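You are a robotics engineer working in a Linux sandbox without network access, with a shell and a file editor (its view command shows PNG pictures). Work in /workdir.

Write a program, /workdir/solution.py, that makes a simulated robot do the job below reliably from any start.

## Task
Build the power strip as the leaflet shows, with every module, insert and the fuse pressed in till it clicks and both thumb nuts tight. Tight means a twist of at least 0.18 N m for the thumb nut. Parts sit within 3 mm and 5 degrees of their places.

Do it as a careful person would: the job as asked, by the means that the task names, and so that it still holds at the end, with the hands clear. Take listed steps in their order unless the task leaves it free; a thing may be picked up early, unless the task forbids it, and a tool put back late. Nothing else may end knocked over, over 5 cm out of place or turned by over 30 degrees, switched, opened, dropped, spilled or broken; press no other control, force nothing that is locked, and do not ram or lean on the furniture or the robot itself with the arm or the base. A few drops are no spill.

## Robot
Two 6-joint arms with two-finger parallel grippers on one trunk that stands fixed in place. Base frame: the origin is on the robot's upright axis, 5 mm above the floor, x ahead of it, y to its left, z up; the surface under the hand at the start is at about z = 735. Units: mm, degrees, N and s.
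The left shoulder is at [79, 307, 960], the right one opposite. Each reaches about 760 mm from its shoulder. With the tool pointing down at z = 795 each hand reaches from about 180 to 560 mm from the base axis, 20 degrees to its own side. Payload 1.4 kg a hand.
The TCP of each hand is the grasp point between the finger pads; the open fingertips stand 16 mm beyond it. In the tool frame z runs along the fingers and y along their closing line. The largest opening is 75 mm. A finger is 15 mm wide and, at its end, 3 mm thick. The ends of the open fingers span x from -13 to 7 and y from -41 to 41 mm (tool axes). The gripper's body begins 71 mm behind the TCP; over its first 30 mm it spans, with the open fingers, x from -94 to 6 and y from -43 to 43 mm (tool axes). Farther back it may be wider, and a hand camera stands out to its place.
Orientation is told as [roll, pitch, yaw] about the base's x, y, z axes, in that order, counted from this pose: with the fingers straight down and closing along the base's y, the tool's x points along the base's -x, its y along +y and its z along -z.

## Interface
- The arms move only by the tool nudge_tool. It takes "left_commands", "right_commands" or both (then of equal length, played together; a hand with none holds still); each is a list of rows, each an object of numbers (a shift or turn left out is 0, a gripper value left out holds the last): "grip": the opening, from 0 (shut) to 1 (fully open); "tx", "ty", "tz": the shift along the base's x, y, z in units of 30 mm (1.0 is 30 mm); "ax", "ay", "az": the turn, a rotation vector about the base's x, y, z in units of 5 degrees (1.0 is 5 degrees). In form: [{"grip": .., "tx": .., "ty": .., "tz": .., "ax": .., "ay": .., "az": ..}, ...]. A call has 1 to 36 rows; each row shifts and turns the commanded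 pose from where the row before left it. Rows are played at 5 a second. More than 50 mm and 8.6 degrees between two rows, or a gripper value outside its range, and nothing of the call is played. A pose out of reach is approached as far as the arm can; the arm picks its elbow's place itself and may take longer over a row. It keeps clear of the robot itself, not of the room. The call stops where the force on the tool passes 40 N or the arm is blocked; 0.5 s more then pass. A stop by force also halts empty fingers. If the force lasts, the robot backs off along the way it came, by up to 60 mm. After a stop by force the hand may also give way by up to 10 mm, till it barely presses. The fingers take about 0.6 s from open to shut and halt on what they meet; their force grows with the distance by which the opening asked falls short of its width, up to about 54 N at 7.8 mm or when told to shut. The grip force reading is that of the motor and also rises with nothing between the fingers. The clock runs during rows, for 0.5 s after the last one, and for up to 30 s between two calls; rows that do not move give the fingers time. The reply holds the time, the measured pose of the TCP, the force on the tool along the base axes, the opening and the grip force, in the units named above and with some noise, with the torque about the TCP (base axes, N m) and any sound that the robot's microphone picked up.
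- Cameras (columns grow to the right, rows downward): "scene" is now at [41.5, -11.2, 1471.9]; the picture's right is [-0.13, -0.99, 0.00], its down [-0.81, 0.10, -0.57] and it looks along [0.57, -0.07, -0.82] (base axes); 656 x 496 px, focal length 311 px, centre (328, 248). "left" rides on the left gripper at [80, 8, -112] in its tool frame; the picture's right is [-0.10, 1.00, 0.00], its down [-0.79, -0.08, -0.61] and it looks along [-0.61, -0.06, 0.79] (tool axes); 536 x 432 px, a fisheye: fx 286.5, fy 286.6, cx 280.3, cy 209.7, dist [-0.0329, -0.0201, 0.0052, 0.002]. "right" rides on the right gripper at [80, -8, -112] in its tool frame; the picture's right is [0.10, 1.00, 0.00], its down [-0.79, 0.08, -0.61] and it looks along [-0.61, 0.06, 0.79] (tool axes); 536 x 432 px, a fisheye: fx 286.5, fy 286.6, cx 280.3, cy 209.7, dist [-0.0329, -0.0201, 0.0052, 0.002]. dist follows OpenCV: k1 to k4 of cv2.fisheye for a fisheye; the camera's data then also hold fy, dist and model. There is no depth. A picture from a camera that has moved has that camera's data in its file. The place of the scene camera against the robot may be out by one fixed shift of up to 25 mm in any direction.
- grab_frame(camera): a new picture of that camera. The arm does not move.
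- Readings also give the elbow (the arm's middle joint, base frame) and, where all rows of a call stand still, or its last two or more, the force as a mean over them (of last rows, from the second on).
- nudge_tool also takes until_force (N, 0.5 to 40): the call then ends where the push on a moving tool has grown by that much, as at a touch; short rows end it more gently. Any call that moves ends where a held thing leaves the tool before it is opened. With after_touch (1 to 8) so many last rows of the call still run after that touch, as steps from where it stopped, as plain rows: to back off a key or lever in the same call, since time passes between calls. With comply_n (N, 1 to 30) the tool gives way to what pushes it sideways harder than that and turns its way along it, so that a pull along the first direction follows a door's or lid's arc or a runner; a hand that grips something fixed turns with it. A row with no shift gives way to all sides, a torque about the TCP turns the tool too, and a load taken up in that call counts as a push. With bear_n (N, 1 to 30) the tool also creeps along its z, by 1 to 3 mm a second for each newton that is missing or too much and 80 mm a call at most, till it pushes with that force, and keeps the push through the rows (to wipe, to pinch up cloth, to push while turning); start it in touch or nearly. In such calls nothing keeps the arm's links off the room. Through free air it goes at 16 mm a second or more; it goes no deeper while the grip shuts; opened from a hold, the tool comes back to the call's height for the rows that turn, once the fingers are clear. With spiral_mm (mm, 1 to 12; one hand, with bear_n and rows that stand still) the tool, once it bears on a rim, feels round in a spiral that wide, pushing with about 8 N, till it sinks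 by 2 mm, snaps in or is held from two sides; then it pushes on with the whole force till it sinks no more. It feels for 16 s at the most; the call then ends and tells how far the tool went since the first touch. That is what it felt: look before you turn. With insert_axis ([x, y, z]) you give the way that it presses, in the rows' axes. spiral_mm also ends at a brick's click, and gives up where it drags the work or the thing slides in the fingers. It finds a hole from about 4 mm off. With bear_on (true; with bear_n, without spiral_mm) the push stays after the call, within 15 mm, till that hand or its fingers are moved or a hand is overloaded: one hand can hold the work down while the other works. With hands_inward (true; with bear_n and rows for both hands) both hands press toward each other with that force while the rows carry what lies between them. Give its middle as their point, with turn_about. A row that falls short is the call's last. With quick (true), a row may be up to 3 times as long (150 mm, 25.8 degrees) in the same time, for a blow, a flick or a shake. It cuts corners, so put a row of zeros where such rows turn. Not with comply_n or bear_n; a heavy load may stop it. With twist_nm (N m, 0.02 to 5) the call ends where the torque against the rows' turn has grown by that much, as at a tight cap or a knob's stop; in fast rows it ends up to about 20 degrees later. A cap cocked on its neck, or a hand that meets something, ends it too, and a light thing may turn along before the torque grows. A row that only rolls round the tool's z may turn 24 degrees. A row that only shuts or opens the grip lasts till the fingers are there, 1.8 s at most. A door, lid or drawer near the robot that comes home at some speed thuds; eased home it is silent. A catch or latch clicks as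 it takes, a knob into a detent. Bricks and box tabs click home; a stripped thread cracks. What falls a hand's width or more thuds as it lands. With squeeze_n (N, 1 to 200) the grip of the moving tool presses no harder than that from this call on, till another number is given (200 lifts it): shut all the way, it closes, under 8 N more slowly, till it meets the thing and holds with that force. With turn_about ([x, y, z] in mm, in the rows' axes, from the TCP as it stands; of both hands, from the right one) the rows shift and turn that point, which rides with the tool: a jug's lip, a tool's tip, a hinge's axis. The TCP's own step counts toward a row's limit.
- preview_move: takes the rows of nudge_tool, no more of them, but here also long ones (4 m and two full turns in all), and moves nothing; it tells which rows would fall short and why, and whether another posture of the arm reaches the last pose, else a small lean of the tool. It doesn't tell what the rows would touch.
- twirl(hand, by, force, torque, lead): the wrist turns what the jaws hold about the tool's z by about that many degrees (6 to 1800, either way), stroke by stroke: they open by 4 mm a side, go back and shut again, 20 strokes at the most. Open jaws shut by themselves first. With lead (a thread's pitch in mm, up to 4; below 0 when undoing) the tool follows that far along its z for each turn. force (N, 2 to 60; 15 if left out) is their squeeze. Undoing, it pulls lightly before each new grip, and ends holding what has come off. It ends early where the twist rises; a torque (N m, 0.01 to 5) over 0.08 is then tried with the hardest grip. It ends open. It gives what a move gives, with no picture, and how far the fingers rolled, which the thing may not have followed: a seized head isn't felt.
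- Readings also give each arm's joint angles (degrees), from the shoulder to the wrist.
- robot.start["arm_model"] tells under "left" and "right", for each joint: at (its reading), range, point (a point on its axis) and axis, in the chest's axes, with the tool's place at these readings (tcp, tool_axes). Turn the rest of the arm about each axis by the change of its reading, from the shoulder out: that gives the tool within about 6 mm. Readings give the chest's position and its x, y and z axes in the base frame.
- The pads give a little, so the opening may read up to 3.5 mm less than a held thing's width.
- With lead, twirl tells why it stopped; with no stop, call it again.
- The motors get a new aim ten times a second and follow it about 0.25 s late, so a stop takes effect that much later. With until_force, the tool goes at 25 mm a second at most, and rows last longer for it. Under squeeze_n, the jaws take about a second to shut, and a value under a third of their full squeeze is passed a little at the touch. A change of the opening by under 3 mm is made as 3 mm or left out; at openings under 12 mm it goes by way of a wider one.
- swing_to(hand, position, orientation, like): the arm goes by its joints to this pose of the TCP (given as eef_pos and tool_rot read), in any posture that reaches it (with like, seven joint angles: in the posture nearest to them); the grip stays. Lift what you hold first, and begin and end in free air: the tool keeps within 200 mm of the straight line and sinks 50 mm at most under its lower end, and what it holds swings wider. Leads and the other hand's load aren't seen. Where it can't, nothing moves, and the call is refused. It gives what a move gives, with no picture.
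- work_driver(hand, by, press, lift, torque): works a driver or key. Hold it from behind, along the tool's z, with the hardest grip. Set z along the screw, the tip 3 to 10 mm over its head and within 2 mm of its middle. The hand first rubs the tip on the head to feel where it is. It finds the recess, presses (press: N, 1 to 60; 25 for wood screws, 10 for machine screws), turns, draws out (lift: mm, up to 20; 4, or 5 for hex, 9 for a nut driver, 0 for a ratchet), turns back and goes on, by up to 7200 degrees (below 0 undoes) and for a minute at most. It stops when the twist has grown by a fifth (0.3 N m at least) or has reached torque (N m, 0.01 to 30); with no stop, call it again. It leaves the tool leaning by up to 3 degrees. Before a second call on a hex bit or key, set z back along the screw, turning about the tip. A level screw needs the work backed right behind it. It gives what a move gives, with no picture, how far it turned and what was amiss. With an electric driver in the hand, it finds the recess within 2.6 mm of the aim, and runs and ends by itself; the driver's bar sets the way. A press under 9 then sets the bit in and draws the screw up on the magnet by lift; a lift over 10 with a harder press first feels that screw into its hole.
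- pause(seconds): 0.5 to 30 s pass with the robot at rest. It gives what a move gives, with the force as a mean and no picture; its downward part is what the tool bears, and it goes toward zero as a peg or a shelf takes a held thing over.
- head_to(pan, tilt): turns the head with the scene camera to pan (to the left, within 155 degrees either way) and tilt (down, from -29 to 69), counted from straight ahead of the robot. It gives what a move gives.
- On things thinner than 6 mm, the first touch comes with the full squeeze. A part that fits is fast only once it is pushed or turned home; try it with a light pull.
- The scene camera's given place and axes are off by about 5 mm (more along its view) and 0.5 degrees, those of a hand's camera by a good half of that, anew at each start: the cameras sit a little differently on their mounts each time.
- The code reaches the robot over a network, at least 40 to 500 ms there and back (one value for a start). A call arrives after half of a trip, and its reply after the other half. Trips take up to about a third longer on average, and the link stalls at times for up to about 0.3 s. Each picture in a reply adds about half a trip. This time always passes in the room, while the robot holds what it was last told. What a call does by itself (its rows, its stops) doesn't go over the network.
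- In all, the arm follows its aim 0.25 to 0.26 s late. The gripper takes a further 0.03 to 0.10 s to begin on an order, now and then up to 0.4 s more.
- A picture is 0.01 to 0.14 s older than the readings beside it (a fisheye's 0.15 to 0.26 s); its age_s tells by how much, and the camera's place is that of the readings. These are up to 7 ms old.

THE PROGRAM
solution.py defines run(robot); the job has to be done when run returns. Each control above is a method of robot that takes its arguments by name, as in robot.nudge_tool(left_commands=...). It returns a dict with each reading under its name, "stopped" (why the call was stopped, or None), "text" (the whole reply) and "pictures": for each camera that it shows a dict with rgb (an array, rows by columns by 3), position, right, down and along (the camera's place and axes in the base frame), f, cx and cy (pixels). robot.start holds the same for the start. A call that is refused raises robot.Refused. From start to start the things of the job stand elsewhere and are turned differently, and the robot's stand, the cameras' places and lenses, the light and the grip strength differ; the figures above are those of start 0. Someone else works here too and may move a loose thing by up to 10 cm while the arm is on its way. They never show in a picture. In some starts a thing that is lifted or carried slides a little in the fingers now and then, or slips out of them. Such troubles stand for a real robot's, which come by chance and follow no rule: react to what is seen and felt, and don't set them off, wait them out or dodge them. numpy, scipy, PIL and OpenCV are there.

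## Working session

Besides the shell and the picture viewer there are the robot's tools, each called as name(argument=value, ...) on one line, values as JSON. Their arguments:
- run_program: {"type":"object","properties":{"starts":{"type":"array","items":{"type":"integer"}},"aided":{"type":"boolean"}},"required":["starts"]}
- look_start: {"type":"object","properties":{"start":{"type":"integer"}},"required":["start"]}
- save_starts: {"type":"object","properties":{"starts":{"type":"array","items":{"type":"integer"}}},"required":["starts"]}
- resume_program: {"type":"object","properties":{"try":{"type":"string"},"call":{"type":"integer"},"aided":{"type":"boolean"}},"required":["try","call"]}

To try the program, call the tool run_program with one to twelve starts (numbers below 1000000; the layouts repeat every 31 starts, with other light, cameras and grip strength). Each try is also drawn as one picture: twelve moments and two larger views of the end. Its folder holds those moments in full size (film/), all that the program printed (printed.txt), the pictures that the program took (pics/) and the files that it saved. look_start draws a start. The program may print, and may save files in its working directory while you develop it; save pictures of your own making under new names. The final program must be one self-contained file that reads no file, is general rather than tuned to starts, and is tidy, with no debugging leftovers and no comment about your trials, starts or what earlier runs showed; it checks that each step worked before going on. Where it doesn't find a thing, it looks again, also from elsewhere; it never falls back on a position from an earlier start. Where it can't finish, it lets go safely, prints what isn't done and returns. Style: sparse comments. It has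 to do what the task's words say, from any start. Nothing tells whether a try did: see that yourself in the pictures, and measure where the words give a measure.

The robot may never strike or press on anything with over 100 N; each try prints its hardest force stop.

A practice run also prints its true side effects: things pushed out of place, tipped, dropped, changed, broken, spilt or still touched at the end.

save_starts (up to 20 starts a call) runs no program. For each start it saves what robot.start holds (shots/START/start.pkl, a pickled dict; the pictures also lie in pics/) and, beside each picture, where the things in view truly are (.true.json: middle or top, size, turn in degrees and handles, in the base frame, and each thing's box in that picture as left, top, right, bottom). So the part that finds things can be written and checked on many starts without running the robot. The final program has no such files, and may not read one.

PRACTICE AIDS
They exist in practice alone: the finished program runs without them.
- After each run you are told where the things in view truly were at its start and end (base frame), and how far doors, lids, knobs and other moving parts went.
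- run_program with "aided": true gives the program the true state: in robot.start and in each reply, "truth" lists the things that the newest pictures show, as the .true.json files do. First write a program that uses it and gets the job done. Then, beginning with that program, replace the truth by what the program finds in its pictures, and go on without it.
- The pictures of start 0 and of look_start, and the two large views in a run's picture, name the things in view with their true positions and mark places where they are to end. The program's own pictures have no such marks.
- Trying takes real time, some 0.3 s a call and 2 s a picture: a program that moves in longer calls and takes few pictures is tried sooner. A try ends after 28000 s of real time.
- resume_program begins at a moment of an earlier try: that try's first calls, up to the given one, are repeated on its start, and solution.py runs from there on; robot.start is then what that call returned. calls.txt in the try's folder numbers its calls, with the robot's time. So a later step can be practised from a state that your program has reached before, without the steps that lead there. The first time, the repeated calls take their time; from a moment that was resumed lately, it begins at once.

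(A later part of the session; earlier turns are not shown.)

```bash
cd /workdir && ls -la src dev && wc -l src/*.py
```

```text
dev:
total 183304
drwxr-xr-x 3 agent agent     4096 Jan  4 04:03 .
drwxr-xr-x 8 agent agent     4096 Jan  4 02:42 ..
drwxr-xr-x 2 agent agent     4096 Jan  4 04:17 __pycache__
-rw-r--r-- 1 agent agent     1799 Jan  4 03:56 batch.py
-rwxr-xr-x 1 agent agent      478 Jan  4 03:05 build.sh
-rw-r--r-- 1 agent agent    79419 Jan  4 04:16 built.py
-rw-r--r-- 1 agent agent     2308 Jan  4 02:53 cal1.py
-rw-r--r-- 1 agent agent 61967351 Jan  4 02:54 cal14.pkl
-rw-r--r-- 1 agent agent 62663608 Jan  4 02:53 cal2.pkl
-rw-r--r-- 1 agent agent 62663608 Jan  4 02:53 cal5.pkl
-rw-r--r-- 1 agent agent      965 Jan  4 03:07 e1.py
-rw-r--r-- 1 agent agent      857 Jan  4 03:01 e2.py
-rw-r--r-- 1 agent agent      906 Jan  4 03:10 e3.py
-rw-r--r-- 1 agent agent     1566 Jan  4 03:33 e4.py
-rw-r--r-- 1 agent agent     2056 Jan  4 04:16 e5.py
-rw-r--r-- 1 agent agent     1618 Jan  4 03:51 e6.py
-rw-r--r-- 1 agent agent     1220 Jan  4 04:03 e7.py
-rw-r--r-- 1 agent agent     1600 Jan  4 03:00 ekf1.py
-rw-r--r-- 1 agent agent     1271 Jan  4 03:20 ekf2.py
-rw-r--r-- 1 agent agent      841 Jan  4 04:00 ekf3.py
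-rw-r--r-- 1 agent agent     1286 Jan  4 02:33 ex0.py
-rw-r--r-- 1 agent agent      985 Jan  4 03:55 fit22.py
-rw-r--r-- 1 agent agent     5752 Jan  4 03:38 harness.py
-rw-r--r-- 1 agent agent     3792 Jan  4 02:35 kin.py
-rw-r--r-- 1 agent agent      840 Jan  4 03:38 lg.py
-rw-r--r-- 1 agent agent     2584 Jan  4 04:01 lib.py
-rw-r--r-- 1 agent agent      749 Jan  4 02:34 mont.py
-rw-r--r-- 1 agent agent     2968 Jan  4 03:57 nls.py
-rw-r--r-- 1 agent agent     1472 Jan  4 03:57 nls2.py
-rw-r--r-- 1 agent agent    53656 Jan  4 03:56 obs2.pkl
-rw-r--r-- 1 agent agent    68835 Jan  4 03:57 obs2b.pkl
-rw-r--r-- 1 agent agent    46799 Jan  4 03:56 obs5.pkl
-rw-r--r-- 1 agent agent     3337 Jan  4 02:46 pfit.py
-rw-r--r-- 1 agent agent     2840 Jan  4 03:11 pl1.py
-rw-r--r-- 1 agent agent     5689 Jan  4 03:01 proto.py
-rw-r--r-- 1 agent agent      437 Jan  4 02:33 px.py
-rw-r--r-- 1 agent agent      692 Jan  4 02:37 sh.py
-rw-r--r-- 1 agent agent      500 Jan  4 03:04 shp.py
-rw-r--r-- 1 agent agent     1109 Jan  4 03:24 sv.py
-rw-r--r-- 1 agent agent     1360 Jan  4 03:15 sv1.py
-rw-r--r-- 1 agent agent      261 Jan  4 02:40 truth.py

src:
total 96
drwxr-xr-x 2 agent agent  4096 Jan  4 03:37 .
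drwxr-xr-x 8 agent agent  4096 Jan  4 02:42 ..
-rw-r--r-- 1 agent agent  2337 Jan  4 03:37 a_geom.py
-rw-r--r-- 1 agent agent  7102 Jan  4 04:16 b_shapes.py
-rw-r--r-- 1 agent agent  4370 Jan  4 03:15 c_parts.py
-rw-r--r-- 1 agent agent 11753 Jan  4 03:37 d_vision.py
-rw-r--r-- 1 agent agent  6731 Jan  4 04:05 e_arm.py
-rw-r--r-- 1 agent agent  9662 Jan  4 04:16 f_belief.py
-rw-r--r-- 1 agent agent  7421 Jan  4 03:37 g_find.py
-rw-r--r-- 1 agent agent  9300 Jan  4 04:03 h_plan.py
-rw-r--r-- 1 agent agent  7555 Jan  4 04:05 i_rig.py
-rw-r--r-- 1 agent agent  5380 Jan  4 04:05 k_job.py
   86 src/a_geom.py
  142 src/b_shapes.py
   85 src/c_parts.py
  229 src/d_vision.py
  141 src/e_arm.py
  200 src/f_belief.py
  128 src/g_find.py
  156 src/h_plan.py
  134 src/i_rig.py
  113 src/k_job.py
 1414 total
```

```bash
cd /workdir && cat src/a_geom.py src/b_shapes.py src/c_parts.py
```

```text
"""Builds the modular power strip with two soft arms, guided by fitting part models to the pictures."""
import contextlib
import itertools
from dataclasses import dataclass

import cv2
import numpy as np
from scipy import ndimage
from scipy.linalg import block_diag
from scipy.spatial import ConvexHull
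from scipy.spatial.transform import Rotation

# ---------------------------------------------------------------- geometry (mm, degrees, 4x4 poses)

UP = np.array([0.0, 0.0, 1.0])
norm = np.linalg.norm


def unit(v):
    v = np.asarray(v, float)
    return v / np.maximum(norm(v, axis=-1, keepdims=True), 1e-12)


def shift(*p):
    p = np.asarray(p[0] if len(p) == 1 else p, float)
    T = np.zeros(p.shape[:-1] + (4, 4)) + np.eye(4)
    T[..., :3, 3] = p
    return T


def turn(axis, angle):
    c, s = np.cos(np.radians(angle)), np.sin(np.radians(angle))
    i, j = (axis + 1) % 3, (axis + 2) % 3
    T = np.zeros(np.shape(angle) + (4, 4)) + np.eye(4)
    T[..., i, i], T[..., i, j], T[..., j, i], T[..., j, j] = c, -s, s, c
    return T


def inv(T):
    out = np.eye(4)
    out[:3, :3] = T[:3, :3].T
    out[:3, 3] = -T[:3, :3].T @ T[:3, 3]
    return out


def apply(T, points):
    return np.asarray(points, float) @ T[:3, :3].T + T[:3, 3]


def moved(T, step, about=None):
    """T shifted by step[:3] and turned by the rotation vector step[3:] about a point, by default its origin."""
    about = T[:3, 3] if about is None else about
    R = Rotation.from_rotvec(step[3:6], degrees=True).as_matrix()
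    out = np.eye(4)
    out[:3, :3] = R @ T[:3, :3]
    out[:3, 3] = R @ (T[:3, 3] - about) + about + step[:3]
    return out


def offset(A, B):
    """The step that takes pose A to pose B."""
    spin = Rotation.from_matrix(B[:3, :3] @ A[:3, :3].T).as_rotvec(degrees=True)
    return np.r_[B[:3, 3] - A[:3, 3], spin]


def carried(J, origin, point):
    """Turns the derivatives of a pose at its origin into those at a point that rides with it."""
    return np.r_[J[:3] + np.radians(np.cross(J[3:], point - origin, axis=0)), J[3:]]


def raised(T, height):
    return shift(0, 0, height) @ T


def angle(a, b):
    return np.degrees(np.arccos(np.clip(unit(a) @ unit(b), -1, 1)))


def bearing(v):
    return np.degrees(np.arctan2(v[1], v[0]))


def wrap(a, period=360):
    return (a + period / 2) % period - period / 2


# ---------------------------------------------------------------- shapes

# Rough colours under a light in which the table is grey 130. None: the brightness can't be foreseen.
PAINT = {
    "table": (130, 130, 130), "black": (36, 36, 38), "hole": (14, 14, 14), "dark": (48, 48, 50),
    "copper": (150, 90, 45), "stripe": (135, 115, 25), "white": (150, 150, 152), "red": (140, 35, 35),
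    "grey": (82, 85, 92), "beige": (145, 130, 105), "label": (45, 40, 80), "green": (35, 85, 50),
    "blue": (35, 70, 135), "yellow": (155, 120, 20), "orange": (160, 72, 15), "cream": (145, 142, 128),
    "wood": (140, 105, 60), "finger": (40, 40, 40), "metal": None,
}
PAINT_NAMES = list(PAINT)
PAINT_RGB = np.array([PAINT[name] or (130, 130, 135) for name in PAINT_NAMES], float)
FINGER, METAL = PAINT_NAMES.index("finger"), PAINT_NAMES.index("metal")


class Solid:
    """A convex body: half-spaces, at most one cylinder along z, and the holes cut from it."""

    def __init__(self, paint, planes, lines, corners, tube=None, holes=()):
        self.paint = PAINT_NAMES.index(paint)
        self.planes, self.lines, self.corners = np.array(planes, float), lines, np.array(corners, float)
        self.tube, self.holes = tube, holes
        self.middle = (self.corners.min(0) + self.corners.max(0)) / 2
        self.radius = norm(self.corners - self.middle, axis=1).max()

    def span(self, origin, rays):
        """Where the rays enter and leave, with the surface normals there."""
        normals = self.planes[:, :3]
        slope = rays @ normals.T
        slope[np.abs(slope) < 1e-9] = 1e-9
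        t = (self.planes[:, 3] - normals @ origin) / slope
        enter, leave = np.where(slope < 0, t, -np.inf), np.where(slope > 0, t, np.inf)
        t0, t1, n0, n1 = enter.max(1), leave.min(1), normals[enter.argmax(1)], normals[leave.argmin(1)]
        if self.tube:
            o, r = origin[:2] - self.tube[:2], self.tube[2]
            a, b = (rays[:, :2] ** 2).sum(1) + 1e-12, rays[:, :2] @ o
            square = b * b - a * (o @ o - r * r)
            root = np.sqrt(np.maximum(square, 0))
            for sign, ends, faces in ((-1, t0, n0), (1, t1, n1)):
                wall = (-b + sign * root) / a
                use = sign * wall < sign * ends
                ends[use] = wall[use]
                faces[use] = np.c_[(o + rays[use, :2] * wall[use, None]) / r, np.zeros(use.sum())]
            t1[square < 0] = -np.inf
        return t0, t1, n0, n1

    def hit(self, origin, rays):
        t, far, normal, _ = self.span(origin, rays)
        paint = np.full(len(rays), self.paint)
        for hole in self.holes:
            h0, h1, _, wall = hole.span(origin, rays)
            inside = (h0 <= t + 1e-3) & (t <= h1)
            t[inside], normal[inside], paint[inside] = h1[inside], -wall[inside], hole.paint
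        t[(t > far - 1e-4) | (t < 0)] = np.inf
        return t, normal, paint

    def edges(self, eye, spacing):
        """Points and tangents along all edges and, as seen from the eye, the outline."""
        lines, found = list(self.lines), []
        if self.tube:
            x, y, r = self.tube
            heights = self.corners[:, 2].min(), self.corners[:, 2].max()
            a = np.linspace(0, 2 * np.pi, max(12, int(2 * np.pi * r / spacing)), endpoint=False)
            for z in heights:
                found.append(np.c_[x + r * np.cos(a), y + r * np.sin(a), z + 0 * a, -np.sin(a), np.cos(a), 0 * a])
            away = np.hypot(eye[0] - x, eye[1] - y)
            for side in (-1, 1) if away > r else ():
                a = np.arctan2(eye[1] - y, eye[0] - x) + side * np.arccos(r / away)
                lines.append([np.array([x + r * np.cos(a), y + r * np.sin(a), z]) for z in heights])
        for a, b in lines:
            n = int(norm(b - a) / spacing + 0.3)
            if n:
                found.append(np.c_[a + np.outer((np.arange(n) + 0.5) / n, b - a), np.tile(unit(b - a), (n, 1))])
        for hole in self.holes:
            found += hole.edges(eye, spacing)
        return found


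def box(paint, length, width, z0, z1, x=0.0, y=0.0, holes=()):
    lo, hi = np.array([x - length / 2, y - width / 2, z0]), np.array([x + length / 2, y + width / 2, z1])
    corners = np.array(list(itertools.product(*zip(lo, hi))))
    lines = [(a, b) for a, b in itertools.combinations(corners, 2) if (a != b).sum() == 1]
    if z1 - z0 < 0.5:
        lines = [(a, b) for a, b in lines if a[2] == b[2] == z1]
    return Solid(paint, np.c_[np.r_[np.eye(3), -np.eye(3)], np.r_[hi, -lo]], lines, corners, holes=holes)


def rod(paint, diameter, z0, z1, x=0.0, y=0.0, holes=()):
    r = diameter / 2
    corners = list(itertools.product((x - r, x + r), (y - r, y + r), (z0, z1)))
    return Solid(paint, [(0, 0, 1, z1), (0, 0, -1, -z0)], [], corners, (x, y, r), holes)


def wedge(paint, corners, lines=()):
    corners = np.array(corners, float)
    planes = np.unique(ConvexHull(corners).equations.round(5), axis=0) * [1, 1, 1, -1]
    return Solid(paint, planes, [(corners[i], corners[j]) for i, j in lines], corners)


@dataclass
class Body:
    """Solids drawn at nominal size, with the scale and pose that they have in the room, and the bodies fixed to them."""
    solids: list
    pose: np.ndarray
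    scale: float = 1.0
    riders: tuple = ()

    def at(self, pose):
        return Body(self.solids, pose, self.scale, [rider.at(pose @ inv(self.pose) @ rider.pose) for rider in self.riders])

    def edges(self, eye, spacing):
        points, tangents = [], []
        for body in (self, *self.riders):
            local, seen_from = inv(self.pose) @ body.pose, apply(inv(body.pose), eye) / body.scale
            found = np.concatenate([e for solid in body.solids for e in solid.edges(seen_from, spacing / body.scale)])
            points.append(apply(local, found[:, :3] * body.scale))
            tangents.append(found[:, 3:] @ local[:3, :3].T)
        return np.concatenate(points), np.concatenate(tangents)

    def bounds(self):
        corners = np.concatenate([solid.corners for solid in self.solids]) * self.scale
        return corners.min(0), corners.max(0)


def cast(bodies, eye, rays):
    """Distance, normal, paint and body index of what each ray meets first; else the table."""
    n = len(rays)
    depth, normal, paint, owner = np.full(n, np.inf), np.tile(UP, (n, 1)), np.zeros(n, int), np.full(n, -1)
    for index, body in enumerate(piece for body in bodies for piece in (body, *body.riders)):
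        origin, local = (eye - body.pose[:3, 3]) @ body.pose[:3, :3] / body.scale, rays @ body.pose[:3, :3]
        for solid in body.solids:
            to = solid.middle - origin
            near = np.flatnonzero(to @ to - np.maximum(local @ to, 0) ** 2 < solid.radius ** 2)
            if len(near):
                t, faces, paints = solid.hit(origin, local[near])
                first = t * body.scale < depth[near]
                i = near[first]
                depth[i], paint[i], owner[i] = t[first] * body.scale, paints[first], index
                normal[i] = faces[first] @ body.pose[:3, :3].T
    return depth, normal, paint, owner


# ---------------------------------------------------------------- the kit, at nominal size
# Each part has its origin under its middle. On the strip x runs from the fuse to the data module,
# and the yellow stripe lies towards -y.

FLOOR, WALL_TOP, STUD_TOP, STUD_X, BAY = 6.8, 20.2, 55.0, 162.1, 48.05
MODULE_H, BLOCK_H, INSERT_H, FUSE_H, NUT_H, COVER_H, PLATE = 36.0, 30.0, 29.0, 32.0, 15.0, 20.7, 4.0
POCKET_X = 11.15


def module(paint, *holes):
    return [box(paint, 47, 45, 11, MODULE_H, holes=holes), box(paint, 44.8, 44.9, 0, 11)]


def mains(paint):
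    return module(paint, rod(paint, 38.7, 20, MODULE_H)) + [rod("hole", 4.9, 20, 20.1, x=x) for x in (-9.6, 9.6)]


def insert(paint):
    return [box(paint, 14.6, 16.6, 0, INSERT_H, holes=[box("hole", 11, 8.6, 19, INSERT_H)])]


def drawing(x, y, slant):
    corners = [(x + u, y + v + slant * u, z) for z in (0.1, 0) for u, v in ((-59, -12), (59, -12), (59, 12), (-59, 12))]
    return wedge("dark", corners, [(0, 1), (1, 2), (2, 3), (3, 0)])


SHAPES = {
    "channel": [box("black", 368, 75.7, 3, FLOOR), box("stripe", 352.7, 7.2, FLOOR, FLOOR + 0.1, y=-32.4)]
    + [box("black", 1.9, 46.4, FLOOR, 15, x=k * BAY) for k in range(-3, 4)]
    + [solid for s in (-1, 1) for solid in (
        box("black", 360, 2.45, FLOOR, WALL_TOP, y=24.4 * s), box("copper", 287, 4.25, FLOOR, FLOOR + 0.1, y=9 * s),
        rod("metal", 5, FLOOR, 41, x=STUD_X * s), rod("metal", 6, 41, STUD_TOP, x=STUD_X * s))],
    "cover": [solid for s in (-1, 1) for solid in (
        box("metal", 360, 2.2, 0, COVER_H, y=24.9 * s),
        box("metal", 35.5, 47.6, COVER_H - PLATE, COVER_H, x=162.25 * s,
            holes=[rod("hole", 6.9, COVER_H - PLATE, COVER_H, x=STUD_X * s)]))],
    "fuse module": module("dark", rod("hole", 12.6, 16, MODULE_H)),
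    "white module": mains("white"),
    "red module": mains("red"),
    "charger": module("grey") + [solid for y in (-9.1, 9.1) for solid in (
        box("hole", 13, 5, MODULE_H, MODULE_H + 0.1, y=y), box("blue", 10.8, 1.9, MODULE_H, MODULE_H + 0.2, y=y))],
    "data module": module("beige", *(box("beige", 15.4, 17.4, 16, MODULE_H, x=POCKET_X * s) for s in (-1, 1)))
    + [box("label", 38.6, 7, MODULE_H, MODULE_H + 0.2, y=-16.1)],
    "end block": [box("green", 30, 45, 0, BLOCK_H, holes=[rod("hole", 6.8, 0, BLOCK_H)])],
    "blue insert": insert("blue"),
    "yellow insert": insert("yellow"),
    "fuse": [rod("orange", 18, 20, FUSE_H), rod("cream", 11.8, 4, 20), rod("metal", 10, 0, 4)],
    "nut": [rod("dark", 24.2, 5, NUT_H, holes=[rod("hole", 6, 5, NUT_H)]), rod("dark", 13, 0, 5)],
    "leaflet": [box("metal", 420, 300, -4, 0, y=159), drawing(135.5, 71.5, 0), drawing(0, 78, -0.25),
                drawing(-134, 197, -0.25), rod("dark", 22, 0, 0.1, x=-121, y=133)],
}
UNSCALED, ROUND = ("fingers", "leaflet"), ("fuse", "nut")
LEAFLET_LEAN = 60


def extent(kind):
    return np.ptp(Body(SHAPES[kind], np.eye(4)).bounds(), axis=0)


def twins(kind):
    """The turns that leave a part as it is."""
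    return turn(2, np.arange(0, 360, 15 if kind in ROUND else 360 if kind in ("data module", "channel") else 180))


def rests(kind, scale):
    """The ways in which a part can lie with its middle over the origin: upright, on its sides, upside down."""
    if kind in ("channel", "cover"):
        return [np.eye(4)]
    sides = [turn(1, 81 if kind == "fuse" else 90)] + ([] if kind in ROUND else [turn(0, 90), turn(1, -90), turn(0, -90)])
    corners = np.concatenate([solid.corners for solid in SHAPES[kind]]) * scale
    poses = [tilt @ shift(0, 0, -extent(kind)[2] * scale / 2) for tilt in (np.eye(4), *sides, turn(1, 180))]
    return [raised(pose, -apply(pose, corners)[:, 2].min()) for pose in poses]


def finger_solids(gap):
    """The gripper as its own camera sees it, in the tool frame."""
    tip = [(7, 0, 16), (7, 2.5, 16), (-5, 0, 16), (-5, 2.5, 16), (7, 0.3, -9), (7, 7, -9), (-26, 0.3, -9), (-26, 7, -9)]
    root = tip[4:] + [(7, 27, -51), (7, 27, -71), (7, 3, -71), (-60, 1, -49), (-94, 1, -62), (-94, 27, -62), (-94, 1, -71)]
    solids = [wedge("finger", list(itertools.product((-94, 8), (-45, 45), (-200, -63))))]
    for s in (-1, 1):
        for corners, lines in ((tip, [(0, 1), (0, 2), (1, 5), (2, 6)]), (root, [])):
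            solids.append(wedge("finger", [(x, s * (gap / 2 + y), z) for x, y, z in corners], lines))
    return solids
```

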